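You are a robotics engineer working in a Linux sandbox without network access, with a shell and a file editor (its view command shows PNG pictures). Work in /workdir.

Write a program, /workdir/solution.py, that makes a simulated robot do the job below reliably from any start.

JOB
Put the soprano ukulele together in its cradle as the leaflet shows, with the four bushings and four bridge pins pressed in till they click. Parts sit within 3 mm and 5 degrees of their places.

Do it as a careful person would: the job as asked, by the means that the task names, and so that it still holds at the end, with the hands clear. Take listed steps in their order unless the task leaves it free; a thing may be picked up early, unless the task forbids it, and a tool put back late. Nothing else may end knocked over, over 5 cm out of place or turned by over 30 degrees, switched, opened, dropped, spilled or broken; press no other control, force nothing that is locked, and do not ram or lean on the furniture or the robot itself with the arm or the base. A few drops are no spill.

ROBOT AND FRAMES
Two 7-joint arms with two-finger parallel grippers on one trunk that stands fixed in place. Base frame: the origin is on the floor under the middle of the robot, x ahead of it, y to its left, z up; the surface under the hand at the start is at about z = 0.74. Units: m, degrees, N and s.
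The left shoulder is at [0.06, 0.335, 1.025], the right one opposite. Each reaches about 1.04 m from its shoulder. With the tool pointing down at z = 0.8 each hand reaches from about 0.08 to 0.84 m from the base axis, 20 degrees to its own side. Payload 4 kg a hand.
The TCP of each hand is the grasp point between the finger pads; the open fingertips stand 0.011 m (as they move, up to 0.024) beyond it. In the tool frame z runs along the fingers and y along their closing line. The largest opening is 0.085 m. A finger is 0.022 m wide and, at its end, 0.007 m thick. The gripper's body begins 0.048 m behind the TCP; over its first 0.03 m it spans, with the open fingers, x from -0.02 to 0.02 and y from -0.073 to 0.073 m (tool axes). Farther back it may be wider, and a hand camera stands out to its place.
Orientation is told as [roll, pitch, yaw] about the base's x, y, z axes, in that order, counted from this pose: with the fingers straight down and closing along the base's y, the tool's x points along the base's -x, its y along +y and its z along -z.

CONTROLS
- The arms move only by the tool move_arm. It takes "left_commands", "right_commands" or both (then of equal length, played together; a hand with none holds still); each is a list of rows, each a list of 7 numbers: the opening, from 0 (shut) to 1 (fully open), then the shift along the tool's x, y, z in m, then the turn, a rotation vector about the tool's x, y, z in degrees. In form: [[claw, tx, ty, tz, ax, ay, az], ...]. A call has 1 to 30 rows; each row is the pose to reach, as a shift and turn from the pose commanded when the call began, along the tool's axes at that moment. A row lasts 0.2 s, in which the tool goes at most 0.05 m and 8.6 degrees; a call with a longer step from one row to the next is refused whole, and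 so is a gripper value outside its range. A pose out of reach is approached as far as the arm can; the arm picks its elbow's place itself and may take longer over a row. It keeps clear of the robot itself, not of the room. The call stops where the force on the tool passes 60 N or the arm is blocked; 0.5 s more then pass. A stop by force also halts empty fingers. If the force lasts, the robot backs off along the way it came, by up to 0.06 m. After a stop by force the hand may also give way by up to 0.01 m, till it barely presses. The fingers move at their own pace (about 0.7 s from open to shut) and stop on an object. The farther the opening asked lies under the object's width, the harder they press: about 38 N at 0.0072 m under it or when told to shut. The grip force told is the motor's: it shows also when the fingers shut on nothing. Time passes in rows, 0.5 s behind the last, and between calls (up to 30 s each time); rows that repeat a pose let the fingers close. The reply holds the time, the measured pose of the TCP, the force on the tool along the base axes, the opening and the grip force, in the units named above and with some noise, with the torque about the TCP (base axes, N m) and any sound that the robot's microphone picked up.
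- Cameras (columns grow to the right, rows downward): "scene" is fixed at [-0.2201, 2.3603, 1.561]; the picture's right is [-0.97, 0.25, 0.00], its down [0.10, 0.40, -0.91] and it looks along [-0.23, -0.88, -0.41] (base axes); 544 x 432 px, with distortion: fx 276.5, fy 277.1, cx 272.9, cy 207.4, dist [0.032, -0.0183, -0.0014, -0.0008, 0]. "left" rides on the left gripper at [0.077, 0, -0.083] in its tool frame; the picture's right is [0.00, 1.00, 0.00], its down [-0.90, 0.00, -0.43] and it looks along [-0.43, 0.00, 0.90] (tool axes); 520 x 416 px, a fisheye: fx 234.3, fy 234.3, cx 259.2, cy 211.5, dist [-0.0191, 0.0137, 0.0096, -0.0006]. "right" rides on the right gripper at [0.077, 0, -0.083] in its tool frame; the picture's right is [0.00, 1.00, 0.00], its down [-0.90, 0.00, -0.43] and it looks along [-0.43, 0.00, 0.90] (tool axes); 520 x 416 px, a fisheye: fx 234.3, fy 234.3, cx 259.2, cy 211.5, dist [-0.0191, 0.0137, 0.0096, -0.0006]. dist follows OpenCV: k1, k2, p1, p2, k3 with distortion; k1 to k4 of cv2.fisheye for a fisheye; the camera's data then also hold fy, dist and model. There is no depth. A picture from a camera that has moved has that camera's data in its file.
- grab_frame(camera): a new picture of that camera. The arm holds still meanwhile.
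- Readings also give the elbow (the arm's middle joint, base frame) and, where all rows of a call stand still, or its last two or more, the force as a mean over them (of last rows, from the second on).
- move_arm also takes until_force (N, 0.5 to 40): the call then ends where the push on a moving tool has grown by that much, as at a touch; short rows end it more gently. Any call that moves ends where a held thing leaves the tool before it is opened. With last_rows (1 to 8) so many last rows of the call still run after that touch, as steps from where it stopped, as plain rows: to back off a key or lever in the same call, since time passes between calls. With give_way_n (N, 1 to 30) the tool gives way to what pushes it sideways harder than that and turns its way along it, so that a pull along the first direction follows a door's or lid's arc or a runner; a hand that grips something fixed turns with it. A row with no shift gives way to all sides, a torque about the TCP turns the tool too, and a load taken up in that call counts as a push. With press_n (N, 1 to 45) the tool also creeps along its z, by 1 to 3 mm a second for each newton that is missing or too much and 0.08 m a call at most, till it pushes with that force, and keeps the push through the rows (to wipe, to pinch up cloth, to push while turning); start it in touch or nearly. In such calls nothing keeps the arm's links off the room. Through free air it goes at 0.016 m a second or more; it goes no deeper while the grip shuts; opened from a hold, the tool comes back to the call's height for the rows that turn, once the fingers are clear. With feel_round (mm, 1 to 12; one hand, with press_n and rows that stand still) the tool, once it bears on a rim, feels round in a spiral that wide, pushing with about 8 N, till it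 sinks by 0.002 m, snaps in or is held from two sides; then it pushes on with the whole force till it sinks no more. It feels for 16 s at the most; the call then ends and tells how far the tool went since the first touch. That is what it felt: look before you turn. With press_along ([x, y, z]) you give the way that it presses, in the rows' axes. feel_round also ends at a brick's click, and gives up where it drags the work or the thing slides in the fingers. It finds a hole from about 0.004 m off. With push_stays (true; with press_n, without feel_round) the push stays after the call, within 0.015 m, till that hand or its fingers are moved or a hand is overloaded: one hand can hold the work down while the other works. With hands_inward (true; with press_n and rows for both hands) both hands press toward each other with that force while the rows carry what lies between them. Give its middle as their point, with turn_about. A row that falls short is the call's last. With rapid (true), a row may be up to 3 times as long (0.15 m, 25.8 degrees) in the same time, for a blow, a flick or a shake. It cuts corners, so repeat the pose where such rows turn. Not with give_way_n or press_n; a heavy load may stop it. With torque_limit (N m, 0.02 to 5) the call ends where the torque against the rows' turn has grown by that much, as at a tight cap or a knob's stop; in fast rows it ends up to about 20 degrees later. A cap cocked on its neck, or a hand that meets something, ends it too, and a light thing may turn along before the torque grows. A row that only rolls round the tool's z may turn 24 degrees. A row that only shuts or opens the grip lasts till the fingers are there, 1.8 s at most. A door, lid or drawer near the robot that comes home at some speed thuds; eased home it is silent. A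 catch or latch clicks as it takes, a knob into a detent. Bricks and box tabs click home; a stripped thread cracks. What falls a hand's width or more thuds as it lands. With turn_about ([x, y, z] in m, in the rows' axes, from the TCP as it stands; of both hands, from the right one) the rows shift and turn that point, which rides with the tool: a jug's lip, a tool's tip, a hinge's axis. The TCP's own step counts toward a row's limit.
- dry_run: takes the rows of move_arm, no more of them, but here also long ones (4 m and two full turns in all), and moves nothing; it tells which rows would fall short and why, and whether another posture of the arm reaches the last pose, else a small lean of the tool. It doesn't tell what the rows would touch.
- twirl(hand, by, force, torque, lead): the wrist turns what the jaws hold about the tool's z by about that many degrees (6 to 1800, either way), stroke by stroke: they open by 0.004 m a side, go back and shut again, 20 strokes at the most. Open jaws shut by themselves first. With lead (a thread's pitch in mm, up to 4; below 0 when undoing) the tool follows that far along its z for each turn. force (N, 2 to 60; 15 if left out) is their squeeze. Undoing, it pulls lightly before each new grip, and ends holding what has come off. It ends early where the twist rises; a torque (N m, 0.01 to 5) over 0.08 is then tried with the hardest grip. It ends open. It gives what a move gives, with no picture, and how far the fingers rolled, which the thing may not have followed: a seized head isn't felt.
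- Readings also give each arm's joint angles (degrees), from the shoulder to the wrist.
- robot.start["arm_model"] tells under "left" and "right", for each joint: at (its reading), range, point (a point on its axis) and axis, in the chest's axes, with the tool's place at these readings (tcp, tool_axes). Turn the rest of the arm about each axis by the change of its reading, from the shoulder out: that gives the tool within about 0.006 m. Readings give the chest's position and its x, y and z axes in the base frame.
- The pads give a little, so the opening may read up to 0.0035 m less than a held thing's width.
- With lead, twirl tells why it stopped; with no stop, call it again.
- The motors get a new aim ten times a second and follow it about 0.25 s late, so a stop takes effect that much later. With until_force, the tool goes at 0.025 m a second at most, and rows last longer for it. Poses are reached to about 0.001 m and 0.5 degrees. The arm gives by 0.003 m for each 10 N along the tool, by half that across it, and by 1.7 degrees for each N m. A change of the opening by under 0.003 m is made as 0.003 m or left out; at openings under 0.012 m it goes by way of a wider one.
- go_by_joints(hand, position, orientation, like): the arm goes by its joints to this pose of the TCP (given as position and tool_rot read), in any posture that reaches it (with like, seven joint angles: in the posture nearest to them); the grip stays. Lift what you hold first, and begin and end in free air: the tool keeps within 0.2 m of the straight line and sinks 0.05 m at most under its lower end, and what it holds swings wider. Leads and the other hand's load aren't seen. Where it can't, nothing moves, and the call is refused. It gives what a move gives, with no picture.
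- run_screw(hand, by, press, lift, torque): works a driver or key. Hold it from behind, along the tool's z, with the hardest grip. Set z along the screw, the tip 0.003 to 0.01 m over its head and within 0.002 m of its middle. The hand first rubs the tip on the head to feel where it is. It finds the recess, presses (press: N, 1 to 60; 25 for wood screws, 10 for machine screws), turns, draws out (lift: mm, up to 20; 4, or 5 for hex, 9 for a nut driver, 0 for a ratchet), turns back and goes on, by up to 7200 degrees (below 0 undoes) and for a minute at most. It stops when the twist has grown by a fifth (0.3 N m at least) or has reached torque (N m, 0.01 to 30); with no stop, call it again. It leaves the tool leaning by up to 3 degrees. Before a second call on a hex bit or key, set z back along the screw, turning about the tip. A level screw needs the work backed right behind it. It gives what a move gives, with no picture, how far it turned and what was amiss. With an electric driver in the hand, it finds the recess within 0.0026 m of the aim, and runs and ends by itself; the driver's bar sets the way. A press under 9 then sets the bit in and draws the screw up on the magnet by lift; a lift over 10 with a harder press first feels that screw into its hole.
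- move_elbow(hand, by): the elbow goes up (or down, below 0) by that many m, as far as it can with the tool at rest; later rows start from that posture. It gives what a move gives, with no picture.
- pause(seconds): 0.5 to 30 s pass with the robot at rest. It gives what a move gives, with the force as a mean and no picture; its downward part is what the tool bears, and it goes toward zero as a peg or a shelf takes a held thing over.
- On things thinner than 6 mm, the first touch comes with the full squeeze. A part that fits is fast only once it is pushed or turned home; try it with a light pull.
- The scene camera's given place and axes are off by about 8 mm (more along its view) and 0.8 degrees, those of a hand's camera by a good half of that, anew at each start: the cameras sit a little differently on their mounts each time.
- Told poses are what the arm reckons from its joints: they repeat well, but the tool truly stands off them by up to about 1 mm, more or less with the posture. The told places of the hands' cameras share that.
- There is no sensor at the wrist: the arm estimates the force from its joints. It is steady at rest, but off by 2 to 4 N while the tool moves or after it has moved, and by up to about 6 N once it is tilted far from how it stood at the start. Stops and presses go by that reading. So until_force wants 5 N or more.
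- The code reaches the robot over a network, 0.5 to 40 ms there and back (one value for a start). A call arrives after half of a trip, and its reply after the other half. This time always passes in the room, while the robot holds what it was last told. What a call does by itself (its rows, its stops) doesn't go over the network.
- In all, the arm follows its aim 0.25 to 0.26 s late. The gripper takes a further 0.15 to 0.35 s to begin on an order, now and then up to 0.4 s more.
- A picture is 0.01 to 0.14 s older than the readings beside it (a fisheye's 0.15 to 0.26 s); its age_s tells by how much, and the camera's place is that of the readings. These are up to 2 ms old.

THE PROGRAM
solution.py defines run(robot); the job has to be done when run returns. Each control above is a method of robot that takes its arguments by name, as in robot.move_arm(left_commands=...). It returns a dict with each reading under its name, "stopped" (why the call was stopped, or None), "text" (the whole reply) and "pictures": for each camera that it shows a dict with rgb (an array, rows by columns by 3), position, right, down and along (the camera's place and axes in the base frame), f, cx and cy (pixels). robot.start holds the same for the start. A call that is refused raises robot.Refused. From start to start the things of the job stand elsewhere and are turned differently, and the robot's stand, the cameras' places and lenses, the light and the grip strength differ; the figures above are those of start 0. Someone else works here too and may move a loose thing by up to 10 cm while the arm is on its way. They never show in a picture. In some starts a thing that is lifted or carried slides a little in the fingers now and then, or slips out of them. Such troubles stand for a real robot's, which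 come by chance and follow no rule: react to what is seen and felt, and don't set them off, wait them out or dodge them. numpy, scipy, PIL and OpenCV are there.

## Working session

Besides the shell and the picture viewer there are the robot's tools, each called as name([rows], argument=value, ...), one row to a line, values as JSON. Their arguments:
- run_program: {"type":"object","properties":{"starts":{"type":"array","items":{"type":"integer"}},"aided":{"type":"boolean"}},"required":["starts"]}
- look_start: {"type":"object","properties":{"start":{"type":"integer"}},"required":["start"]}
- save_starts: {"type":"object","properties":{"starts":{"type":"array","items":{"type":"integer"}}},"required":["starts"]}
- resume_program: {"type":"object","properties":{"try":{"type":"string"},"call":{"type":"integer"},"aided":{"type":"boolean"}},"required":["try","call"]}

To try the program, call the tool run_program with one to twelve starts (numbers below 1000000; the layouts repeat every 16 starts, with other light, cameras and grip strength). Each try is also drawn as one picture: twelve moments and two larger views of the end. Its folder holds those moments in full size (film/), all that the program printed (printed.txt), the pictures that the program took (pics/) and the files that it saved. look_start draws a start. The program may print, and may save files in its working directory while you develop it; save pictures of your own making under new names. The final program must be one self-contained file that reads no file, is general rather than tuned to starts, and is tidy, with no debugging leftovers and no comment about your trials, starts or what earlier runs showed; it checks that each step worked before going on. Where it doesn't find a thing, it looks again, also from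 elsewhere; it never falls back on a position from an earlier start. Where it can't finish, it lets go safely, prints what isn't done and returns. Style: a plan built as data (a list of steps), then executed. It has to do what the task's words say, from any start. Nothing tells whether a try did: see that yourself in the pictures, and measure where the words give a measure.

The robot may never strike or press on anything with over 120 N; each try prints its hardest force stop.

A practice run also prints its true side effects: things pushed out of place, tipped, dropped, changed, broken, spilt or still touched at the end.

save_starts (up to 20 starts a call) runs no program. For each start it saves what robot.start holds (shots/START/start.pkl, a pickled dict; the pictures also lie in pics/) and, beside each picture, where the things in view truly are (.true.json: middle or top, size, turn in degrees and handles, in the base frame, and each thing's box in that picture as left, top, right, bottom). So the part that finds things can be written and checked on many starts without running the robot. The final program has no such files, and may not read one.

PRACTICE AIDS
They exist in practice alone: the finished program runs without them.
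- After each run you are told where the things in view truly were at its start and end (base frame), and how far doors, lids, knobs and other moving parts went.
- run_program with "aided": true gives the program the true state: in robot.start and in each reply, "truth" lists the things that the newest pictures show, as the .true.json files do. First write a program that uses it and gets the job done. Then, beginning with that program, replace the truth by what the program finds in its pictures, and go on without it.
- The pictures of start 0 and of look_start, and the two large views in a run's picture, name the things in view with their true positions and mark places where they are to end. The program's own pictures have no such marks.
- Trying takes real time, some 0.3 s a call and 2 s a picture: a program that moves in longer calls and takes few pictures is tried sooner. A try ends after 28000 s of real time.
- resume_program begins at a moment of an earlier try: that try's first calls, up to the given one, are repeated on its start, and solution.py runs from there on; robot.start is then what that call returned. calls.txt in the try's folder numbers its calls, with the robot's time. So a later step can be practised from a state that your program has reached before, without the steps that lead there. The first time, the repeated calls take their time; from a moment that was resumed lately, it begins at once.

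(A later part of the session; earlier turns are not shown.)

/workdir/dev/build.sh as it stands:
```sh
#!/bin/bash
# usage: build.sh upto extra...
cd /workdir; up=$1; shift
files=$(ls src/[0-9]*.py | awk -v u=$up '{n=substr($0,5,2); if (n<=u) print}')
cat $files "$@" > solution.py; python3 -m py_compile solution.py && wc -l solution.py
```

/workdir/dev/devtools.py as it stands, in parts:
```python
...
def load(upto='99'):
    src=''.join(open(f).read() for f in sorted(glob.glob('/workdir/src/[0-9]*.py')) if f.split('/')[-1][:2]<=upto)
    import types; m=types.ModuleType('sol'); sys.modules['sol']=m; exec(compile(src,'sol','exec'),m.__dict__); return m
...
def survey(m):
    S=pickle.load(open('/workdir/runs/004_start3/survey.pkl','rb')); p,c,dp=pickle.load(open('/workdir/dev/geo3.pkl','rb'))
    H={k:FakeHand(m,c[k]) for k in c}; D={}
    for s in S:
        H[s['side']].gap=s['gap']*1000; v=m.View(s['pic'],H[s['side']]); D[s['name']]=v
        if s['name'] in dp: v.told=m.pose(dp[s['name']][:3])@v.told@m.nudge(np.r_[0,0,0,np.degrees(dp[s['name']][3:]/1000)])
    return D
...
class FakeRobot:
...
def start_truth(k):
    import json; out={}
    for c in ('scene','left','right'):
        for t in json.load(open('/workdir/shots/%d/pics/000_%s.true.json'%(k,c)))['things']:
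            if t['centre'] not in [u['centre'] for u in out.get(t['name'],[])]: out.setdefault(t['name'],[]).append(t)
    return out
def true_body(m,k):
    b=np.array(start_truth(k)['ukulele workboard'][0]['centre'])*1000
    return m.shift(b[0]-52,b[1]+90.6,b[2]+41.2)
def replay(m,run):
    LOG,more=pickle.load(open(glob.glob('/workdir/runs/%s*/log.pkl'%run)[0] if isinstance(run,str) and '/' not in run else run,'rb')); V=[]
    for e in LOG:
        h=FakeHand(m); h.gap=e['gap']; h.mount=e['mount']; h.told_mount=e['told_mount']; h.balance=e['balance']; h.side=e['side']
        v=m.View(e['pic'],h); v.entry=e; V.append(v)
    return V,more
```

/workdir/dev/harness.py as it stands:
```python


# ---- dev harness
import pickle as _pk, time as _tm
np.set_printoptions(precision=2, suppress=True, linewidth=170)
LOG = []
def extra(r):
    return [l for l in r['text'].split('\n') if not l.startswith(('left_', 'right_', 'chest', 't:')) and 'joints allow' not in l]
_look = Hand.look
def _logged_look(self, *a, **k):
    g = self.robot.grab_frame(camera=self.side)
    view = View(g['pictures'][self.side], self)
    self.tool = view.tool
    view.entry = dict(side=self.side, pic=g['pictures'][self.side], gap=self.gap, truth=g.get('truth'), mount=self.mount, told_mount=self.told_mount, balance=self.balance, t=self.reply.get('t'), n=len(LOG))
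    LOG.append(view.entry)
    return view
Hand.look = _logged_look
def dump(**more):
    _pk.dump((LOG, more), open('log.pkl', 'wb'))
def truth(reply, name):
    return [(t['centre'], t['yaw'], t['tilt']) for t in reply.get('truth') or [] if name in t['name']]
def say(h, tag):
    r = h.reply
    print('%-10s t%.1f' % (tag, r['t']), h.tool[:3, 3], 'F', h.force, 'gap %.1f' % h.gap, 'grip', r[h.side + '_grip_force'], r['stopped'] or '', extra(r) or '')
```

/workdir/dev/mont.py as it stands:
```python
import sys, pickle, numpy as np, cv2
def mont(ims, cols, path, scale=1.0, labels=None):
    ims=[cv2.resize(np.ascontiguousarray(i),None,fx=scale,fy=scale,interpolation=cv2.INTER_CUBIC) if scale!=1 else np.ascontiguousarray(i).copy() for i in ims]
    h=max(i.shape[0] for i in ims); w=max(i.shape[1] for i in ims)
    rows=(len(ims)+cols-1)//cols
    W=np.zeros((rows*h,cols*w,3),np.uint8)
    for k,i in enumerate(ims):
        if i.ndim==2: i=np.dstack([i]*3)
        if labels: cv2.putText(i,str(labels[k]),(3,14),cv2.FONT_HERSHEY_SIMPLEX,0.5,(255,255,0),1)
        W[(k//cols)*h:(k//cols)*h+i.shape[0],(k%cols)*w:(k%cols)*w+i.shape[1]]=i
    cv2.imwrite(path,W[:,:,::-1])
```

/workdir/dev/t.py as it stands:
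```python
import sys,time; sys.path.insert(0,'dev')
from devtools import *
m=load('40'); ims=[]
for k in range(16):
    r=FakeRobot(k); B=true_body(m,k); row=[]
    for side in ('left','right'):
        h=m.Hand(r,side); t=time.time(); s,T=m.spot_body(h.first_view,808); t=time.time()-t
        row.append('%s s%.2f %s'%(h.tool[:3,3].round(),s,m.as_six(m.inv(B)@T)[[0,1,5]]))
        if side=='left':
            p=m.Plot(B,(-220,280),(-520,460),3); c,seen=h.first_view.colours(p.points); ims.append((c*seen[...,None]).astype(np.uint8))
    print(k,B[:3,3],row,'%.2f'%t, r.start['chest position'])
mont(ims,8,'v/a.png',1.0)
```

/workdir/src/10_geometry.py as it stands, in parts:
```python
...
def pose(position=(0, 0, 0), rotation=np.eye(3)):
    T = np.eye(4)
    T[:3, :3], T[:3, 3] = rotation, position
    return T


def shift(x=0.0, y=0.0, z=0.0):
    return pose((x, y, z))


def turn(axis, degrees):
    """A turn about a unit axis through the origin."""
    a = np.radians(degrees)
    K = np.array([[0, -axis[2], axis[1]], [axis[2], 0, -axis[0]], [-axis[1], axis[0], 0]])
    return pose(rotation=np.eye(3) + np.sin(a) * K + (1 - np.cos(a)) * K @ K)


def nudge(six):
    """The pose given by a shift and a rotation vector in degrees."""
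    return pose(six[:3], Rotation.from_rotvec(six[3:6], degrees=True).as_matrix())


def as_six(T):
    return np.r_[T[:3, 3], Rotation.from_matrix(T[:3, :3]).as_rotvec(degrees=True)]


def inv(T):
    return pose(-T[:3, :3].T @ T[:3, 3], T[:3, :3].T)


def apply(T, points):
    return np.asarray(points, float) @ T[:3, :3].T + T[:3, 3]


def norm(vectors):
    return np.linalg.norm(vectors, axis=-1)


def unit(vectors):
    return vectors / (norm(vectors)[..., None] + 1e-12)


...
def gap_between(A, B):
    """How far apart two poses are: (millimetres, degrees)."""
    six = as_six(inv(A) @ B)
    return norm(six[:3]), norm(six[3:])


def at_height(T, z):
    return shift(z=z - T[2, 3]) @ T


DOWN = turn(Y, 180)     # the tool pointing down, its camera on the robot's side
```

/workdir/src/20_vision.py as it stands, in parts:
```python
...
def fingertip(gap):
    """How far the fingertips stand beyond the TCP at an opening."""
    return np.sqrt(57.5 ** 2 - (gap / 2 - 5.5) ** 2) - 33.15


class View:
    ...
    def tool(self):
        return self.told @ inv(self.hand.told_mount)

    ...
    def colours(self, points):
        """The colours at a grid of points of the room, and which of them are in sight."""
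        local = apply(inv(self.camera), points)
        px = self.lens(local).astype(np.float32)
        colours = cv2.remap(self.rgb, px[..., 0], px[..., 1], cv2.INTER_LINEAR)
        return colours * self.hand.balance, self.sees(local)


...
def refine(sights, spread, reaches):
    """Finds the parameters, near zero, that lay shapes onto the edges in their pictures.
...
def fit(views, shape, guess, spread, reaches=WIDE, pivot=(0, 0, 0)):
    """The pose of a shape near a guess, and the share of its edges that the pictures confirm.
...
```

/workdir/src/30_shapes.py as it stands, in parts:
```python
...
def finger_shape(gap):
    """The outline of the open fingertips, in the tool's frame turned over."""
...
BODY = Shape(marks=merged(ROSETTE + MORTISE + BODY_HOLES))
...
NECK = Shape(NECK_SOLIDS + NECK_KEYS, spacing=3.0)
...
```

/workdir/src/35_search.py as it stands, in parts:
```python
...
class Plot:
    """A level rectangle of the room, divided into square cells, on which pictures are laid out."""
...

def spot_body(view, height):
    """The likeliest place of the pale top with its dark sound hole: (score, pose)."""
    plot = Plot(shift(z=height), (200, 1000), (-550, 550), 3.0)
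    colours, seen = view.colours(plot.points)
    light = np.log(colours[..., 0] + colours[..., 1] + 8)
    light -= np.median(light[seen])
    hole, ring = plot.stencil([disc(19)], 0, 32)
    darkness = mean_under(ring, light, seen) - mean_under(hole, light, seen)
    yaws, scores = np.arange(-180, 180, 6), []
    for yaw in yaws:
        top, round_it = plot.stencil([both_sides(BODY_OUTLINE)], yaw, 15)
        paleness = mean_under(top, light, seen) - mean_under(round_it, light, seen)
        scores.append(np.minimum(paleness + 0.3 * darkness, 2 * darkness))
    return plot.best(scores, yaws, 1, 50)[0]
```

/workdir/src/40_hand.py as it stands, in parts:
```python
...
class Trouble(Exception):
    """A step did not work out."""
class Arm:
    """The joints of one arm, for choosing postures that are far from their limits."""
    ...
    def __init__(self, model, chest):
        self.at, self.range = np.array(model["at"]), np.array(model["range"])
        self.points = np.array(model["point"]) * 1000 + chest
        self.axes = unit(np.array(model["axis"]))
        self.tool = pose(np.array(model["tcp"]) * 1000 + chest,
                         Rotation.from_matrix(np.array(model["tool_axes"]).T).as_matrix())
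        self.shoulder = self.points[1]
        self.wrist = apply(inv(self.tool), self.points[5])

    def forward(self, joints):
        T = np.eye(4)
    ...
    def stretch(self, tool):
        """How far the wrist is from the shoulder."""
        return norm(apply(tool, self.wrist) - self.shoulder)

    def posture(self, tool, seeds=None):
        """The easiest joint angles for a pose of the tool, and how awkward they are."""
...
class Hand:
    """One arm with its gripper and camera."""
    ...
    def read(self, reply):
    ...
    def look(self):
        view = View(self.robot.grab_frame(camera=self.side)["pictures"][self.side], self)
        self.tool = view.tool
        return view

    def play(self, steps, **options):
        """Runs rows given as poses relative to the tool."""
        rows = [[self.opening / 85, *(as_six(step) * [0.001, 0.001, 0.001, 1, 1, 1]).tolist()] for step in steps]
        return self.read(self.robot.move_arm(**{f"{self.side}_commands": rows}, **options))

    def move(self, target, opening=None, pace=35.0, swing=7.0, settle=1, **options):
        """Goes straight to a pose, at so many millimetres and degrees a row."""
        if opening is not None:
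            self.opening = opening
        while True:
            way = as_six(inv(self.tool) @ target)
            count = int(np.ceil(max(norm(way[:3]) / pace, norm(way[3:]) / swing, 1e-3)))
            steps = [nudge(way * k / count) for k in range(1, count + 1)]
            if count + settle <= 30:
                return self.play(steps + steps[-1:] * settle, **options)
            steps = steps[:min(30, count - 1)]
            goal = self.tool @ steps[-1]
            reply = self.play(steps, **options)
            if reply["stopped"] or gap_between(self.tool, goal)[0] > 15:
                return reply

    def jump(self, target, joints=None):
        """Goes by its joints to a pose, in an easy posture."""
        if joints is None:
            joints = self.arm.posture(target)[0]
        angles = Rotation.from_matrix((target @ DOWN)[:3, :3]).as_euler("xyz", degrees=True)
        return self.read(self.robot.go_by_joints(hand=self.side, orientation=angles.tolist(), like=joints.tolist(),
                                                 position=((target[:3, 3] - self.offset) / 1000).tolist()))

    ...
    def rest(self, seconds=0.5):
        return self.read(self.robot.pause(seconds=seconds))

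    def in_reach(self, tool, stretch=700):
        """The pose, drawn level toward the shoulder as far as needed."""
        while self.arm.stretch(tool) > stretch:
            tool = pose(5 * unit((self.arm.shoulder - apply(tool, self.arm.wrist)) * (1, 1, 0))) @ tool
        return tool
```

View /workdir/v/a.png

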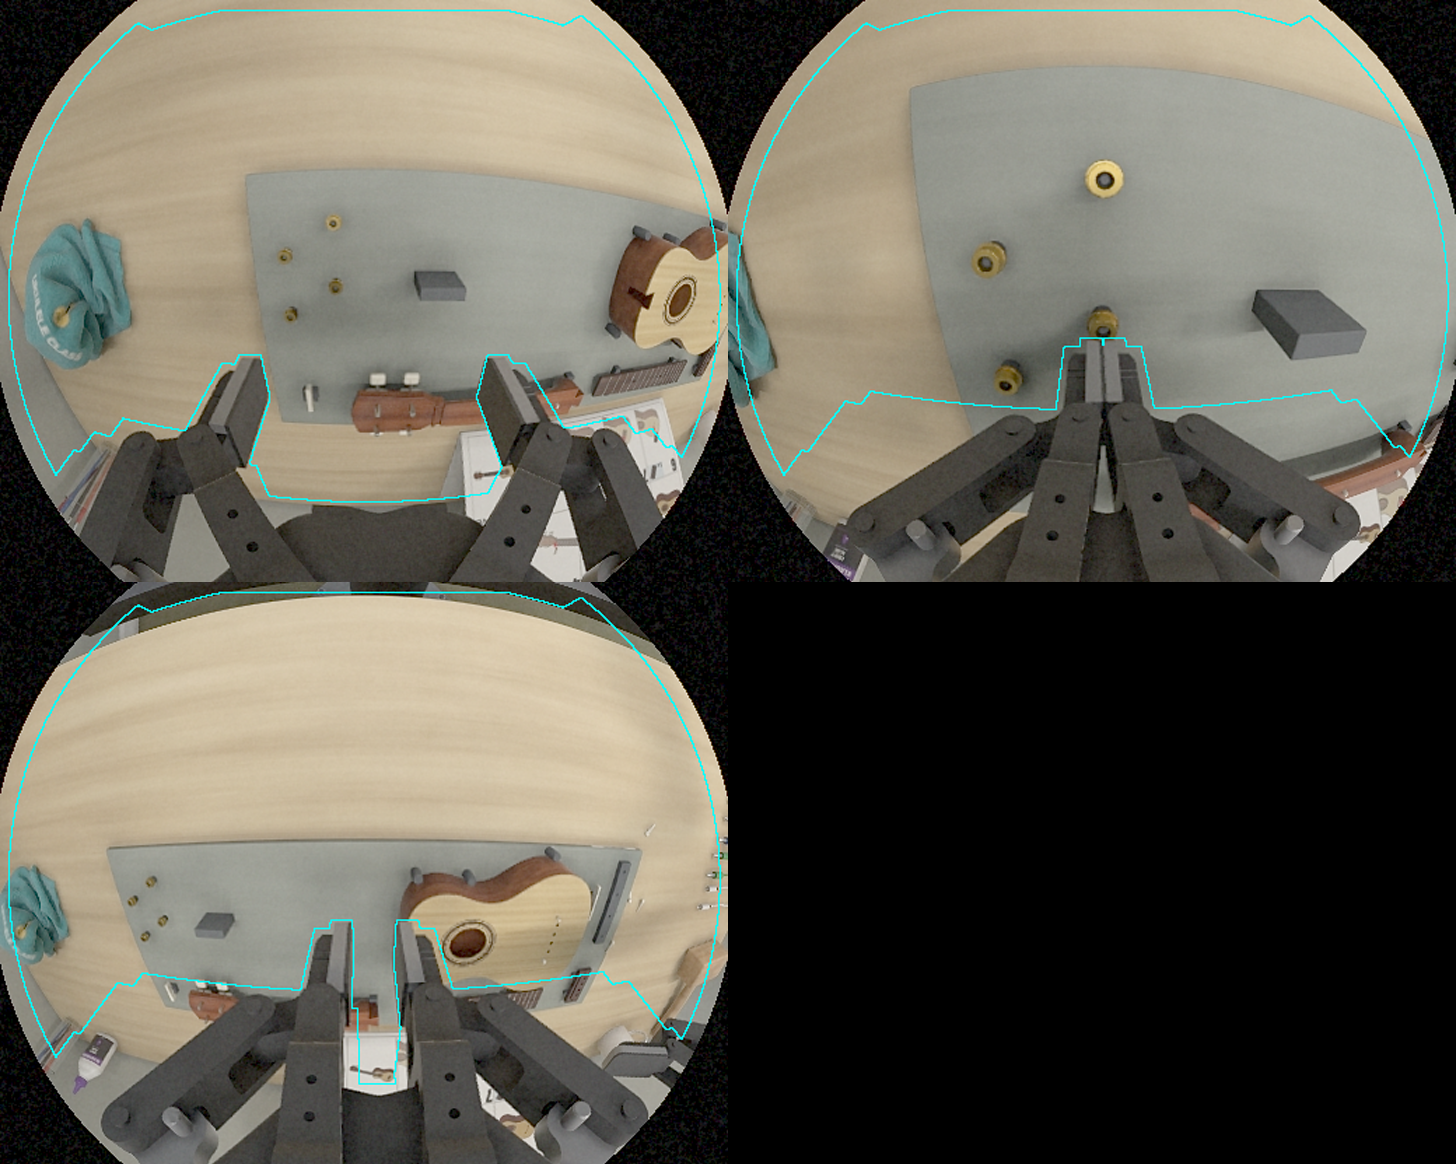

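```bash
cd /workdir && python3 - <<'EOF'
s=open('dev/devtools.py').read()
s=s.replace("b=np.array(start_truth(k)['ukulele workboard'][0]['centre'])*1000\n    return m.shift(b[0]-52,b[1]+90.6,b[2]+41.2)","b=np.array(start_truth(k)['soprano ukulele body'][0]['centre'])*1000\n    return m.shift(b[0],b[1]-44.4,b[2]+24.2)")
open('dev/devtools.py','w').write(s)
EOF
python3 dev/t.py
```

```text
0 [583.   60.6 808.2] ['[ 424.  178. 1066.] s1.09 [1.  1.4 0. ]', '[ 421. -185. 1114.] s1.11 [ 1.  -1.6  0. ]'] 1.37 [0.0, 0.0001, 1.0246]
1 [633.   10.6 808.2] ['[ 428.  166. 1077.] s1.17 [-1.  -2.6  0. ]', '[ 495. -224. 1037.] s1.18 [-4.  -2.6  0. ]'] 1.41 [0.0001, 0.0001, 1.0248]
2 [633.   60.6 808.2] ['[ 439.  138. 1114.] s1.03 [ -7.  -10.6   0. ]', '[ 471. -271. 1060.] s1.01 [ 5.  10.4  0. ]'] 1.41 [0.0, 0.0, 1.0248]
3 [583.   60.6 808.2] ['[ 411.  206. 1114.] s1.00 [-5.  -7.6  0. ]', '[ 423. -181. 1118.] s1.10 [1.  4.4 0. ]'] 1.44 [0.0001, -0.0001, 1.0248]
4 [583.   60.6 808.2] ['[ 514.  177. 1028.] s0.82 [-2.   1.4  0. ]', '[ 430. -160. 1091.] s1.04 [-2.  -1.6  0. ]'] 1.42 [0.0, 0.0, 1.0247]
5 [633.  160.6 808.2] ['[ 409.  210. 1116.] s1.02 [-4.   0.4  0. ]', '[ 446. -111. 1035.] s1.01 [-1.  12.4  0. ]'] 1.40 [0.0001, -0.0, 1.0249]
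6 [583.   10.6 808.2] ['[ 446.  112. 1055.] s1.00 [ 1.  -2.6  0. ]', '[ 491. -233. 1042.] s1.14 [ -2.  -11.6   0. ]'] 1.44 [-0.0001, 0.0001, 1.0247]
7 [633.  110.6 808.2] ['[ 505.  200. 1043.] s0.92 [-4.  -0.6  0. ]', '[ 420. -187. 1081.] s1.07 [-1.  -6.6  0. ]'] 1.50 [0.0001, 0.0001, 1.0248]
8 [633.  110.6 808.2] ['[ 498.  217. 1031.] s1.04 [-4.   2.4  0. ]', '[ 432. -157. 1065.] s1.06 [-19.   -9.6   0. ]'] 1.42 [0.0001, 0.0, 1.0249]
9 [583.   60.6 808.2] ['[ 523.  147. 1017.] s0.88 [ 7.  -1.6  0. ]', '[ 503. -207. 1034.] s1.10 [ 7.  -1.6  0. ]'] 1.40 [-0.0001, 0.0, 1.0249]
10 [583.   60.6 808.2] ['[ 403.  220. 1094.] s1.07 [ 7.  -4.6  0. ]', '[ 484. -248. 1041.] s1.12 [-2.  -4.6  0. ]'] 1.41 [0.0001, 0.0, 1.0249]
11 [583.   60.6 808.2] ['[ 483.  248. 1054.] s0.94 [-5.   1.4  0. ]', '[ 409. -209. 1090.] s1.08 [ 1.  -7.6  0. ]'] 1.42 [0.0, -0.0, 1.0248]
12 [583.  160.6 808.2] ['[ 491.  234. 1054.] s0.93 [4.  3.4 0. ]', '[ 507. -196. 1019.] s1.01 [-8.  -8.6  0. ]'] 1.41 [0.0, 0.0, 1.0249]
13 [633.   10.6 808.2] ['[ 521.  154. 1026.] s1.01 [-7.  -2.6  0. ]', '[ 476. -262. 1080.] s1.09 [5.  9.4 0. ]'] 1.42 [0.0, -0.0002, 1.0248]
14 [633.  110.6 808.2] ['[ 501.  212. 1041.] s1.02 [-1.  -6.6  0. ]', '[ 490. -236. 1021.] s1.12 [-1.  -3.6  0. ]'] 1.39 [0.0, 0.0001, 1.0248]
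15 [633.  110.6 808.2] ['[ 508.  193. 1015.] s1.06 [-1.  -0.6  0. ]', '[ 443. -124. 1116.] s1.12 [-4.  -0.6  0. ]'] 1.41 [-0.0, -0.0, 1.0248]
```

View /workdir/v/a.png

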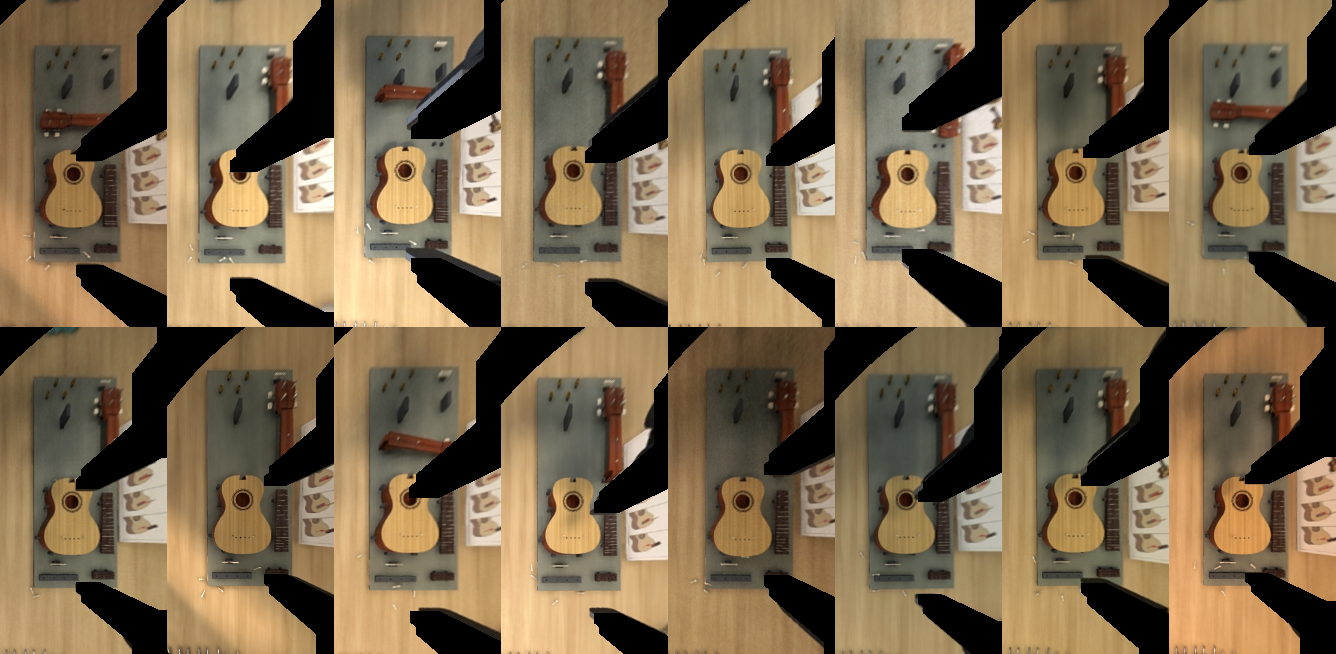

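```bash
cd /workdir && cat > dev/t.py <<'EOF'
import sys,time; sys.path.insert(0,'dev')
from devtools import *
m=load('40'); D=survey(m); B=m.shift(583,60.6,808.2)
def med(v,B,xr,yr,z):
    p=m.Plot(B@m.shift(z=z),xr,yr,3); c,seen=v.colours(p.points); return np.median(c[seen],0) if seen.sum()>10 else np.zeros(3)
for k in ('R_over','L_over','R_mort0','L_mort','L_rose','R_bush0','L_pins0','L_holes0'):
    v=D[k]; print(k,'board',med(v,B,(-90,100),(-460,-90),-55),'top',med(v,B,(-45,45),(40,100),0),'table',med(v,B,(-200,-110),(-300,300),-68))
for k in range(16):
    r=FakeRobot(k); B=true_body(m,k); out=[]
    for side in ('left','right'):
        v=m.Hand(r,side).first_view; b=med(v,B,(-90,100),(-460,-90),-55); t=med(v,B,(-45,45),(40,100),0); ta=med(v,B,(-200,-110),(-300,300),-68)
        out.append('%s top %s %s table %s'%(b.round(),t.round(),(t/b).round(2),(ta/b).round(2)))
    print(k,*out)
EOF
python3 dev/t.py
```

```text
R_over board [94.73 96.84 85.97] top [0. 0. 0.] table [166.53 143.5  105.42]
L_over board [124.16 123.52 100.76] top [193.54 157.81  99.93] table [198.46 169.12 125.52]
R_mort0 board [ 99.75 102.17  90.35] top [163.34 133.92  83.59] table [168.88 145.57 106.47]
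L_mort board [91.28 92.06 81.13] top [154.18 123.37  75.86] table [162.54 139.41 101.  ]
L_rose board [101.09 101.69  88.79] top [173.85 139.99  86.78] table [182.43 150.8  106.94]
R_bush0 board [ 98.8  101.    89.55] top [0. 0. 0.] table [173.22 150.11 110.7 ]
L_pins0 board [0. 0. 0.] top [0. 0. 0.] table [174.   148.66 109.98]
L_holes0 board [124.04 110.67  83.59] top [158.92 127.82  79.18] table [177.82 151.5  111.16]
0 [75. 71. 59.] top [161. 122.  71.] [2.15 1.72 1.2 ] table [2.06 1.71 1.39] [88. 84. 69.] top [191. 146.  84.] [2.17 1.74 1.22] table [2.06 1.73 1.41]
1 [123. 125. 111.] top [246. 200. 126.] [2.   1.61 1.14] table [1.69 1.4  1.15] [110. 116. 104.] top [217. 182. 116.] [1.96 1.57 1.11] table [1.7  1.41 1.15]
2 [105.  99.  90.] top [238. 194. 124.] [2.26 1.95 1.38] table [2.12 1.91 1.58] [85. 81. 72.] top [197. 165. 103.] [2.32 2.04 1.44] table [2.21 2.03 1.68]
3 [98. 99. 87.] top [186. 150.  92.] [1.9  1.51 1.06] table [1.91 1.59 1.31] [ 99. 102.  91.] top [191. 158.  98.] [1.93 1.54 1.08] table [1.92 1.6  1.31]
4 [102. 103.  90.] top [199. 159.  96.] [1.96 1.55 1.06] table [1.96 1.6  1.3 ] [121. 122. 108.] top [230. 188. 117.] [1.9  1.54 1.09] table [1.91 1.58 1.29]
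5 [131. 132. 119.] top [228. 190. 124.] [1.75 1.43 1.04] table [1.53 1.28 1.07] [138. 140. 128.] top [234. 195. 130.] [1.69 1.39 1.01] table [1.47 1.23 1.02]
6 [81. 79. 65.] top [188. 147.  83.] [2.32 1.86 1.28] table [2.38 1.97 1.62] [83. 83. 70.] top [193. 154.  89.] [2.32 1.85 1.28] table [2.35 1.95 1.61]
7 [96. 97. 83.] top [172. 139.  82.] [1.79 1.44 0.99] table [1.77 1.49 1.23] [116. 116. 102.] top [209. 170. 106.] [1.81 1.47 1.04] table [1.75 1.49 1.23]
8 [80. 81. 70.] top [177. 142.  84.] [2.22 1.76 1.21] table [2.1  1.73 1.4 ] [113. 114.  98.] top [241. 193. 116.] [2.14 1.7  1.19] table [1.99 1.65 1.34]
9 [80. 78. 65.] top [152. 117.  67.] [1.9  1.49 1.04] table [1.99 1.65 1.35] [84. 89. 79.] top [158. 133.  82.] [1.89 1.5  1.04] table [1.99 1.65 1.35]
10 [85. 82. 71.] top [215. 168. 101.] [2.53 2.07 1.43] table [2.45 2.07 1.68] [94. 90. 78.] top [234. 183. 110.] [2.49 2.03 1.41] table [2.43 2.06 1.68]
11 [100. 101.  89.] top [210. 167. 102.] [2.1  1.65 1.14] table [2.24 1.83 1.5 ] [101. 102.  90.] top [222. 179. 112.] [2.2  1.75 1.24] table [2.2  1.82 1.51]
12 [67. 63. 51.] top [158. 119.  68.] [2.36 1.9  1.34] table [2.4  2.03 1.68] [84. 82. 66.] top [204. 162.  93.] [2.43 1.98 1.4 ] table [2.43 2.06 1.71]
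13 [70. 75. 68.] top [157. 131.  79.] [2.25 1.73 1.16] table [2.12 1.7  1.33] [78. 84. 74.] top [175. 145.  87.] [2.24 1.73 1.18] table [2.17 1.75 1.38]
14 [74. 77. 65.] top [179. 143.  80.] [2.42 1.85 1.22] table [2.36 1.89 1.47] [90. 96. 86.] top [220. 181. 109.] [2.45 1.88 1.27] table [2.38 1.9  1.5 ]
15 [93. 83. 67.] top [216. 152.  82.] [2.32 1.82 1.22] table [2.3  1.91 1.54] [93. 93. 80.] top [216. 169.  99.] [2.33 1.82 1.24] table [2.33 1.93 1.58]
```

```bash
cd /workdir && python3 - <<'EOF'
s=open('src/40_hand.py').read()
old=s[s.index("    def move(self, target"):s.index("    def jump(self")]
new='''    def move(self, target, opening=None, pace=35.0, swing=7.0, settle=1, unwind=0.0, **options):
        """Goes straight to a pose, at so many millimetres and degrees a row.

        unwind is a whole turn of the wrist, either way, that is added to the shortest roll.
        """
        if opening is not None:
            self.opening = opening
        start = self.tool
        way = inv(start) @ target
        roll = roll_of(way)
        tilt = as_six(way @ turn(Z, -roll))
        roll += unwind
        count = int(np.ceil(max(norm(tilt[:3]) / pace, np.hypot(norm(tilt[3:]), roll) / swing, 1e-3)))
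        path = [start @ nudge(tilt * k / count) @ turn(Z, roll * k / count) for k in range(1, count + 1)]
        path += [target] * settle
        for first in range(0, len(path), 30):
            rows = path[first:first + 30]
            reply = self.play([inv(self.tool) @ row for row in rows], **options)
            miss = gap_between(self.tool, rows[-1])
            if reply["stopped"] or miss[0] > 12 or miss[1] > 1.5:
                break
        return reply

    def swing_to(self, target, opening=None, **options):
        """Goes straight to a pose, rolling the way round that the last joint allows."""
        roll = roll_of(inv(self.tool) @ target)
        unwind = 0.0
        if abs(self.joints[6] + self.arm.hand_sense * roll) > 110 or abs(roll) > 90:
            wanted = self.arm.hand_sense * (self.arm.posture(target)[0][6] - self.joints[6])
            unwind = 360.0 * round((wanted - roll) / 360)
        return self.move(target, opening, unwind=unwind, **options)

    def travel(self, target, height, opening=None):
        """Goes up to a height, over to a pose and down to it."""
        top = max(height, target[2, 3])
        if self.tool[2, 3] < height - 3:
            self.move(self.in_reach(at_height(self.tool, height), 718), settle=0)
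        self.swing_to(self.in_reach(at_height(target, top), 718), opening, settle=0)
        self.move(target, pace=20)
        if gap_between(self.tool, target)[0] > 5 or gap_between(self.tool, target)[1] > 3:
            raise Trouble(f"the {self.side} hand did not get where it was sent")

'''
s=s.replace(old,new)
s=s.replace("        self.wrist = apply(inv(self.tool), self.points[5])\n","        self.wrist = apply(inv(self.tool), self.points[5])\n        self.hand_sense = np.sign(self.axes[6] @ self.tool[:3, 2])\n")
s+='''
    def leaning(self, tool, pivot, stretch=712):
        """The pose, leaned about a point of the tool as far as needed to reach it, mostly by pitching."""
        def leaned(angles):
            return tool @ pose(pivot) @ nudge(np.r_[0, 0, 0, angles, 0]) @ inv(pose(pivot))

        angles = np.zeros(2)
        while self.arm.stretch(leaned(angles)) > stretch and norm(angles) < 40:
            slope = np.array([self.arm.stretch(leaned(angles + d)) - self.arm.stretch(leaned(angles))
                              for d in 0.1 * np.eye(2)])
            angles -= 0.25 * unit(slope * (1, 6))
        return leaned(angles)
'''
open('src/40_hand.py','w').write(s)
s=open('src/10_geometry.py').read()
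s=s.replace('''def at_height(T, z):''','''def roll_of(T):
    """The share of a turn that is about its own z, from -180 to 180 degrees."""
    return np.degrees(np.arctan2(T[1, 0] - T[0, 1], T[0, 0] + T[1, 1]))


def at_height(T, z):''')
open('src/10_geometry.py','w').write(s)
EOF
cat > src/50_bench.py <<'EOF'


# ---------------------------------------------------------------- the bench and the cameras

BOARD, TABLE = -55.2, -68.2     # heights, like all others, from the top of the body
CLEAR = 55.0                    # an empty hand passes over everything with its TCP this high
SPRUCE = np.array([163, 134, 84])


def above(frame, x, y, z, yaw=0.0):
    """The tool pointing down at a point of a frame; at yaw 0 its camera is on the -x side."""
    return frame @ shift(x, y, z) @ turn(Z, yaw) @ DOWN


class Bench:
    """The two hands and what they know of the work."""

    def __init__(self, robot):
        self.hands = {side: Hand(robot, side) for side in ("left", "right")}
        self.body = None

    def height(self, z):
        return self.body[2, 3] + z

    def park(self, hand):
        side = 1 if hand.side == "left" else -1
        spot = shift(400, side * 480, self.height(200)) @ turn(Z, side * 45) @ DOWN
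        if gap_between(hand.tool, spot)[0] > 20:
            hand.travel(spot, self.height(120))

    def take_hand(self, side):
        """One hand, with the other out of its way."""
        for other in self.hands.values():
            if other.side != side:
                self.park(other)
        return self.hands[side]

    def find_body(self):
        top = 740 - TABLE
        score, body = max((spot_body(hand.first_view, top) for hand in self.hands.values()), key=lambda f: f[0])
        for hand in self.hands.values():
            if score < 0.6:
                hand.move(shift(550, 150 * np.sign(hand.tool[1, 3]), 1080) @ DOWN)
                score, body = spot_body(hand.look(), top)
        if score < 0.6:
            raise Trouble("the body is not in sight")
        self.body = body

    def tune_camera(self, side):
        """Learns how a camera sits on its hand and how it renders colours, from views of the body."""
        hand = self.take_hand(side)
        sign = 1 if side == "left" else -1
        readings, views = [], []
        for x, y, z, yaw, lean in ((50, 0, 90, 0, 0), (0, 50, 70, 90, 0), (0, 20, 110, 90, 20), (-40, 0, 70, 180, 0)):
            spot = above(self.body, x, sign * (y + 40), z, sign * yaw) @ turn(Y, lean)
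            hand.travel(hand.in_reach(spot), self.height(CLEAR), 85)
            hand.rest()
            readings.append(hand.tool)
            views.append(hand.look())
        hand.learn_told_mount(readings, views)

        colours, seen = views[0].colours(Plot(self.body, (-45, 45), (40, 100), 3).points)
        hand.balance = hand.balance * SPRUCE / np.median(colours[seen], 0)
        fingers = [(view, finger_shape(view.gap), lambda x: inv(hand.mount @ nudge(x)) @ DOWN) for view in views]
        x, _ = refine(fingers, [4, 4, 2, 0, 0, 0], (16, 12, 8, 5, 3))
        hand.mount = hand.mount @ nudge(x)

        body = spot_body(views[0], self.height(0), self.body)[1]
        marks = [(view, BODY, lambda x, tool=view.tool: inv(tool @ hand.mount @ nudge(x)) @ body @ nudge(x[6:]))
                 for view in views]
        x, counts = refine(marks + fingers, [5, 5, 5, 0.6, 0.6, 0.6, 5, 5, 3, 0, 0, 3], (10, 8, 6, 4, 3, 2, 2))
        print('cal', side, as_six(inv(hand.told_mount) @ hand.mount @ nudge(x)), x[6:], np.array(counts).round().tolist(), hand.balance)
        seen, fitting = np.sum(counts, 0)
        if fitting < 0.6 * seen:
            raise Trouble(f"the {side} camera's views of the body do not agree")
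        hand.mount, self.body = hand.mount @ nudge(x), body @ nudge(x[6:])
EOF
python3 - <<'EOF'
s=open('/workdir/src/35_search.py').read()
s=s.replace('''def spot_body(view, height):''','''def spot_body(view, height, near=None):''')
s=s.replace('''    plot = Plot(shift(z=height), (200, 1000), (-550, 550), 3.0)
''','''    if near is None:
        plot, yaws = Plot(shift(z=height), (200, 1000), (-550, 550), 3.0), np.arange(-180, 180, 6)
    else:
        plot, yaws = Plot(near, (-130, 130), (-120, 200), 1.0), np.arange(-6, 7, 1.5)
''')
s=s.replace("    yaws, scores = np.arange(-180, 180, 6), []\n","    scores = []\n")
open('/workdir/src/35_search.py','w').write(s)
s=open('/workdir/src/40_hand.py').read()
s=s.replace('''    def play(self, steps''','''    def learn_told_mount(self, readings, views):
        """Finds how the places told for the camera follow from the arm's readings."""
        terms = np.vstack([np.c_[T[:3, :3], np.eye(3)] for T in readings] + [0.05 * np.eye(6)[3:]])
        gaps = np.concatenate([view.told[:3, 3] - T[:3, 3] for T, view in zip(readings, views)] + [np.zeros(3)])
        answer = np.linalg.lstsq(terms, gaps, rcond=None)[0]
        turns = Rotation.from_matrix([(inv(T) @ view.told)[:3, :3] for T, view in zip(readings, views)])
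        self.told_mount = self.mount = pose(answer[:3], turns.mean().as_matrix())
        self.offset = self.offset + answer[3:]
        self.tool = views[-1].tool

    def play(self, steps''')
open('/workdir/src/40_hand.py','w').write(s)
EOF
cat > dev/e5.py <<'EOF'
def run(robot):
    b = Bench(robot); b.find_body(); print('coarse', as_six(b.body))
    try:
        for side in ('left', 'right'):
            b.tune_camera(side); print('body', as_six(b.body), b.hands[side].joints, b.hands[side].reply['t'], truth(b.hands[side].reply, 'body'))
    finally:
        dump(body=b.body)
EOF
dev/build.sh 50 dev/harness.py dev/e5.py
```

```text
764 solution.py
```

run_program(starts=[1,8], aided=true)

```text
start 1: the program ran to its end; ended at 53 s after 37 calls; force stops 0; side effects: none; picture: runs/006_start1/film.png
truly, at the start (base frame, m): ukulele neck middle [0.778, -0.226, 0.779], turned -90.0 degrees; fretboard middle [0.785, 0.07, 0.765], turned -90.0 degrees; bone nut middle [0.775, -0.415, 0.766], turned -90.0 degrees; bridge middle [0.77, 0.25, 0.765], turned -90.0 degrees; bone saddle middle [0.61, 0.21, 0.766], turned -90.0 degrees; bridge pin middle [0.504, 0.289, 0.743], turned 54.0 degrees; bridge pin middle [0.51, 0.244, 0.743], turned 180.0 degrees; bridge pin middle [0.612, 0.285, 0.756], turned 142.0 degrees; tuner bushing middle [0.58, -0.38, 0.764], turned -90.0 degrees; tuner bushing middle [0.61, -0.425, 0.764], turned -90.0 degrees; tuner bushing middle [0.64, -0.38, 0.764], turned -90.0 degrees; soprano ukulele body middle [0.633, 0.055, 0.784], turned -90.0 degrees; ukulele workboard middle [0.685, -0.08, 0.767], turned -90.0 degrees
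truly, at the end (base frame, m): ukulele neck middle [0.778, -0.226, 0.779], turned -90.0 degrees; fretboard middle [0.785, 0.07, 0.765], turned -90.0 degrees; bone nut middle [0.775, -0.415, 0.766], turned -90.0 degrees; bridge middle [0.77, 0.25, 0.765], turned -90.0 degrees; bone saddle middle [0.61, 0.21, 0.766], turned -90.0 degrees; bridge pin middle [0.504, 0.289, 0.743], turned 54.0 degrees; bridge pin middle [0.51, 0.244, 0.743], turned 180.0 degrees; bridge pin middle [0.612, 0.285, 0.756], turned 142.0 degrees; bridge pin middle [0.644, 0.289, 0.756], turned 50.0 degrees; tuner bushing middle [0.58, -0.38, 0.764], turned -90.0 degrees; tuner bushing middle [0.61, -0.425, 0.764], turned -90.0 degrees; tuner bushing middle [0.64, -0.38, 0.764], turned -90.0 degrees; tuner bushing middle [0.67, -0.425, 0.764], turned -90.0 degrees; soprano ukulele body middle [0.633, 0.055, 0.784], turned -90.0 degrees; ukulele workboard middle [0.685, -0.08, 0.767], turned -90.0 degrees; yellow plug middle [0.395, 0.563, 0.747], turned 119.0 degrees
coarse [629.    8.  808.2   0.    0.    0. ]
cal left [ 0.39  1.44 -1.07  0.09  0.2   0.22] [-0.51  2.09 -0.57  0.    0.   -0.12] [[220.0, 220.0], [210.0, 210.0], [220.0, 220.0], [220.0, 220.0], [32.0, 30.0], [32.0, 30.0], [32.0, 32.0], [32.0, 32.0]] [0.78 0.79 0.78]
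body [633.49  11.09 807.63   0.     0.    -0.12] [ 33.9  47.8  12.9  65.3 -10.4  68.2 -21.2] 24.9 [([0.633, 0.055, 0.784], -90.0, 0)]
cal right [ 0.07  1.22 -8.4   0.3  -0.23  0.67] [ 0.22 -1.63  0.5   0.    0.    0.12] [[220.0, 219.0], [172.0, 172.0], [220.0, 218.0], [220.0, 220.0], [32.0, 28.0], [32.0, 32.0], [32.0, 32.0], [32.0, 32.0]] [0.75 0.73 0.72]
body [632.71  11.46 808.13   0.     0.     0.  ] [ 27.   49.4  -4.8  61.7   3.8  68.9 -31.7] 53.2 [([0.633, 0.055, 0.784], -90.0, 0)]

start 8: the program ran to its end; ended at 53 s after 37 calls; force stops 0; side effects: none; picture: runs/006_start8/film.png
truly, at the start (base frame, m): ukulele neck middle [0.778, -0.125, 0.779], turned -90.0 degrees; fretboard middle [0.785, 0.171, 0.765], turned -90.0 degrees; bone nut middle [0.775, -0.315, 0.766], turned -90.0 degrees; bridge middle [0.77, 0.35, 0.765], turned -90.0 degrees; bone saddle middle [0.61, 0.31, 0.766], turned -90.0 degrees; bridge pin middle [0.544, 0.433, 0.743], turned 89.0 degrees; bridge pin middle [0.529, 0.412, 0.743], turned 2.0 degrees; tuner bushing middle [0.58, -0.28, 0.764], turned -90.0 degrees; tuner bushing middle [0.61, -0.325, 0.764], turned -90.0 degrees; tuner bushing middle [0.64, -0.28, 0.764], turned -90.0 degrees; tuner bushing middle [0.67, -0.325, 0.764], turned -90.0 degrees; soprano ukulele body middle [0.633, 0.155, 0.784], turned -90.0 degrees; ukulele workboard middle [0.685, 0.02, 0.767], turned -90.0 degrees
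truly, at the end (base frame, m): ukulele neck middle [0.778, -0.125, 0.779], turned -90.0 degrees; fretboard middle [0.785, 0.171, 0.765], turned -90.0 degrees; bridge middle [0.77, 0.35, 0.765], turned -90.0 degrees; bone saddle middle [0.61, 0.31, 0.766], turned -90.0 degrees; bridge pin middle [0.616, 0.021, 0.756], turned 90.0 degrees; bridge pin middle [0.544, 0.433, 0.743], turned 89.0 degrees; bridge pin middle [0.529, 0.412, 0.743], turned 2.0 degrees; tuner bushing middle [0.58, -0.28, 0.764], turned -90.0 degrees; tuner bushing middle [0.61, -0.325, 0.764], turned -90.0 degrees; tuner bushing middle [0.64, -0.28, 0.764], turned -90.0 degrees; soprano ukulele body middle [0.633, 0.155, 0.784], turned -90.0 degrees; ukulele workboard middle [0.685, 0.02, 0.767], turned -90.0 degrees; yellow plug middle [0.395, 0.663, 0.747], turned 119.0 degrees; red plug middle [0.365, 0.663, 0.747], turned 171.0 degrees; yellow plug middle [0.435, 0.663, 0.747], turned 168.0 degrees; blue plug middle [0.465, 0.663, 0.747], turned 31.0 degrees
coarse [614.  101.  808.2   0.    0.    0. ]
cal left [-0.65  0.99 -0.42 -0.32 -0.03  0.06] [-0.09  0.85 -0.54  0.    0.   -0.1 ] [[220.0, 219.0], [214.0, 214.0], [220.0, 219.0], [220.0, 220.0], [32.0, 29.0], [32.0, 32.0], [32.0, 32.0], [32.0, 32.0]] [0.96 0.97 1.01]
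body [632.91 111.85 807.66   0.     0.    -0.1 ] [ 21.6  40.6   2.8  79.3  -2.   60.  -18.3] 26.3 [([0.633, 0.155, 0.784], -90.0, 0)]
cal right [-1.08  6.72 -0.63 -0.74  0.49 -0.02] [ 1.74  0.59 -0.86  0.    0.    0.29] [[217.0, 206.0], [172.0, 172.0], [220.0, 218.0], [220.0, 220.0], [32.0, 28.0], [32.0, 32.0], [32.0, 32.0], [32.0, 32.0]] [0.78 0.8  0.84]
body [631.65 111.44 806.8    0.     0.     0.18] [ 37.3  58.2   1.5  42.7  -1.4  79.1 -36.2] 53.3 [([0.633, 0.155, 0.784], -90.0, 0)]
```

```bash
cd /workdir && cat >> dev/harness.py <<'EOF'
class _Counting:
    """wraps the robot: counts calls"""
    def __init__(s, robot): s._r = robot; s.n = 0; s.start = robot.start; s.Refused = robot.Refused
    def __getattr__(s, k):
        f = getattr(s._r, k)
        def g(*a, **kw):
            r = f(*a, **kw); s.n += 1; return r
        return g
def save_state(b, name):
    robots = {k: (h.robot, h.reply, h.first_view) for k, h in b.hands.items()}
    for h in b.hands.values(): h.robot = h.reply = h.first_view = None
    d = dict(b.__dict__); d['hands'] = {k: {**h.__dict__, 'arm': h.arm.__dict__} for k, h in b.hands.items()}
    _pk.dump(d, open(name + '.pkl', 'wb'))
    for k, h in b.hands.items(): h.robot, h.reply, h.first_view = robots[k]
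    print('STATE', name, 'call', getattr(robots['left'][0], 'n', '?'))
def load_state(robot, path, cls=None):
    cls = cls or Bench
    d = _pk.load(open(path, 'rb')); b = cls.__new__(cls); b.__dict__.update(d); b.hands = {}
    r = robot.pause(seconds=0.5)
    for k, hd in d['hands'].items():
        h = Hand.__new__(Hand); h.__dict__.update(hd); h.arm = Arm.__new__(Arm); h.arm.__dict__.update(hd['arm']); h.robot = robot; h.read(r); b.hands[k] = h
    return b
def rel(A, B): return as_six(inv(A) @ B)
EOF
cat > dev/e6.py <<'EOF'
def run(robot):
    robot = _Counting(robot)
    b = Bench(robot); b.find_body()
    try:
        for side in ('left', 'right'): b.tune_camera(side)
        save_state(b, 'cal')
        R, L = b.hands['right'], b.hands['left']
        neck = b.body @ shift(145, -107.7, -15.4); views = []
        for y in (-200, -100):
            R.travel(R.leaning(above(neck, -20, y, 60, -90), Z * 60), b.height(CLEAR)); R.rest(); views.append(R.look())
        neck, s = fit(views, NECK, neck, [3, 3, 2, 1, 1, 2]); print('neck', rel(b.body, neck), s)
        tip = fingertip(38)
        grip = R.leaning(above(neck, 0, -95, tip - 14, -90), Z * (tip - 11)); print('lean', rel(above(neck, 0, -95, tip - 14, -90), grip))
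        R.move(grip @ shift(z=-25), 60); R.move(grip, pace=8); say(R, 'at grip'); R.look()
        R.fingers(0); say(R, 'shut'); R.look()
        R.move(shift(-10, 0, 30) @ R.tool, pace=6); R.rest(); say(R, 'lifted')
        v = R.look(); held = inv(grip) @ neck
        f = fit([v], NECK, R.tool @ held, [3, 3, 3, 3, 8, 3], pivot=(0, -95, -3)); print('held', rel(R.tool @ held, f.pose), f.score, truth(R.reply, 'neck'))
        held = inv(R.tool) @ f.pose
        goal = b.body @ shift(0, -72.9, 0)
        R.move(at_height(R.tool, (shift(z=55) @ goal @ inv(held))[2, 3]) , pace=12); say(R, 'up')
        R.move(shift(z=55) @ goal @ inv(held), pace=15); R.move(shift(z=44) @ goal @ inv(held), pace=5); R.rest(); say(R, 'hover'); v = R.look()
        f = fit([v], NECK, R.tool @ held, [3, 3, 3, 3, 8, 3], pivot=(0, -95, -3)); print('held', rel(R.tool @ held, f.pose), f.score, truth(R.reply, 'neck'))
        g = fit([v], BODY, b.body, [1, 1, 1, .2, .2, .3]); print('body', rel(b.body, g.pose), g.score)
        L.travel(above(b.body, 0, 90, 90, -90 + 360) @ turn(Y, 0), b.height(120)); L.rest(); vl = L.look()
        g2 = fit([vl], BODY, b.body, [1, 1, 1, .2, .2, .3]); print('body L', rel(b.body, g2.pose), g2.score)
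        f2 = fit([vl], NECK, f.pose, [3, 3, 3, 1, 4, 1], pivot=(0, 0, -20)); print('neck R', rel(g.pose, f.pose), 'L', rel(g2.pose, f2.pose), f2.score)
        b.held = held; save_state(b, 'hover')
    finally:
        dump(body=b.body)
EOF
dev/build.sh 50 dev/harness.py dev/e6.py
```

```text
810 solution.py
```

run_program(starts=[14], aided=true)

```text
start 14: the program ran to its end; ended at 89 s after 64 calls; force stops 0; side effects: kit neck is still touched; picture: runs/007_start14/film.png
truly, at the start (base frame, m): ukulele neck middle [0.778, -0.125, 0.779], turned -90.0 degrees; fretboard middle [0.785, 0.171, 0.765], turned -90.0 degrees; bone nut middle [0.775, -0.315, 0.766], turned -90.0 degrees; bridge middle [0.77, 0.35, 0.765], turned -90.0 degrees; bone saddle middle [0.61, 0.31, 0.766], turned -90.0 degrees; bridge pin middle [0.541, 0.429, 0.743], turned -96.0 degrees; bridge pin middle [0.526, 0.309, 0.743], turned 159.0 degrees; tuner bushing middle [0.58, -0.28, 0.764], turned -90.0 degrees; tuner bushing middle [0.61, -0.325, 0.764], turned -90.0 degrees; tuner bushing middle [0.64, -0.28, 0.764], turned -90.0 degrees; tuner bushing middle [0.67, -0.325, 0.764], turned -90.0 degrees; soprano ukulele body middle [0.633, 0.155, 0.784], turned -90.0 degrees; ukulele workboard middle [0.685, 0.02, 0.767], turned -90.0 degrees
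truly, at the end (base frame, m): ukulele neck middle [0.632, -0.091, 0.838], turned -90.0 degrees; fretboard middle [0.785, 0.171, 0.765], turned -90.0 degrees; bone nut middle [0.775, -0.315, 0.766], turned -90.0 degrees; bridge middle [0.77, 0.35, 0.765], turned -90.0 degrees; bone saddle middle [0.61, 0.31, 0.766], turned -90.0 degrees; bridge pin middle [0.541, 0.429, 0.743], turned -96.0 degrees; bridge pin middle [0.526, 0.309, 0.743], turned 159.0 degrees; bridge pin middle [0.627, 0.448, 0.743], turned 142.0 degrees; bridge pin middle [0.696, 0.426, 0.743], turned 153.0 degrees; soprano ukulele body middle [0.633, 0.155, 0.784], turned -90.0 degrees; ukulele workboard middle [0.685, 0.02, 0.767], turned -90.0 degrees; ukulele leaflet middle [0.958, 0.097, 0.873], turned -91.0 degrees; packing board middle [0.575, 0.02, 0.441], turned -90.0 degrees
cal left [ 3.17  3.35  2.92  0.36  0.6  -0.37] [1.1  0.56 0.55 0.   0.   1.58] [[220.0, 220.0], [198.0, 198.0], [220.0, 220.0], [220.0, 220.0], [32.0, 30.0], [32.0, 27.0], [32.0, 30.0], [32.0, 32.0]] [0.96 0.99 1.09]
cal right [-1.46  2.91  0.96  0.21  0.62 -0.4 ] [-0.92  0.98 -0.52  0.    0.   -0.  ] [[218.0, 210.0], [172.0, 172.0], [220.0, 220.0], [220.0, 220.0], [32.0, 28.0], [32.0, 32.0], [32.0, 32.0], [32.0, 32.0]] [0.81 0.81 0.84]
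STATE cal call 37
neck [ 145.64 -107.67  -16.95   -0.69    0.52   -0.15] 0.8513960822741978
lean [-2.63 -1.43  0.39 -7.03 12.96  0.  ]
at grip    t68.0 [777.22 -93.24 800.35] F [ 4.8  0.3 -3. ] gap 60.5 grip 0.1  
shut       t69.7 [777.32 -93.34 800.55] F [ 4.8  0.4 -3.1] gap 38.0 grip 32.8  
lifted     t72.7 [768.22 -92.64 830.25] F [ 1.7 -1.5 -3.7] gap 38.0 grip 33.3  
held [-1.13 -0.35  2.07  0.76 -5.5   0.33] 0.8480814101907295 [([0.769, -0.125, 0.809], -90.0, 0)]
up         t74.2 [767.92 -93.54 871.45] F [ 2.2  0.  -3. ] gap 38.0 grip 33.3  
hover      t79.3 [633.32 -58.34 859.05] F [ 1.8  0.9 -1.8] gap 38.0 grip 33.2  
held [ 0.15 -0.25  0.42  0.32  0.37 -0.08] 0.8014075621826741 [([0.632, -0.091, 0.838], -90.0, 5)]
body [-0.13 -0.22 -0.21 -0.   -0.   -0.02] 0.7317073170731707
body L [ 0.82  0.05  0.37 -0.04 -0.01  0.  ] 0.6517037365074616
neck R [  0.31 -73.1   43.48   0.12   0.47   0.03] L [  0.35 -75.01  43.92   0.13   0.07  -0.04] 0.7475869741422347
STATE hover call 64
```

```bash
cd /workdir && cat > dev/t.py <<'EOF'
import sys,time; sys.path.insert(0,'dev')
from devtools import *
m=load('50'); V,more=replay(m,'007')
mont([(255*(v.rgb/255)**0.7).astype(np.uint8) for v in V[9:]],3,'v/a.png',1.0)
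EOF
python3 dev/t.py
```

```text
(no output)
```

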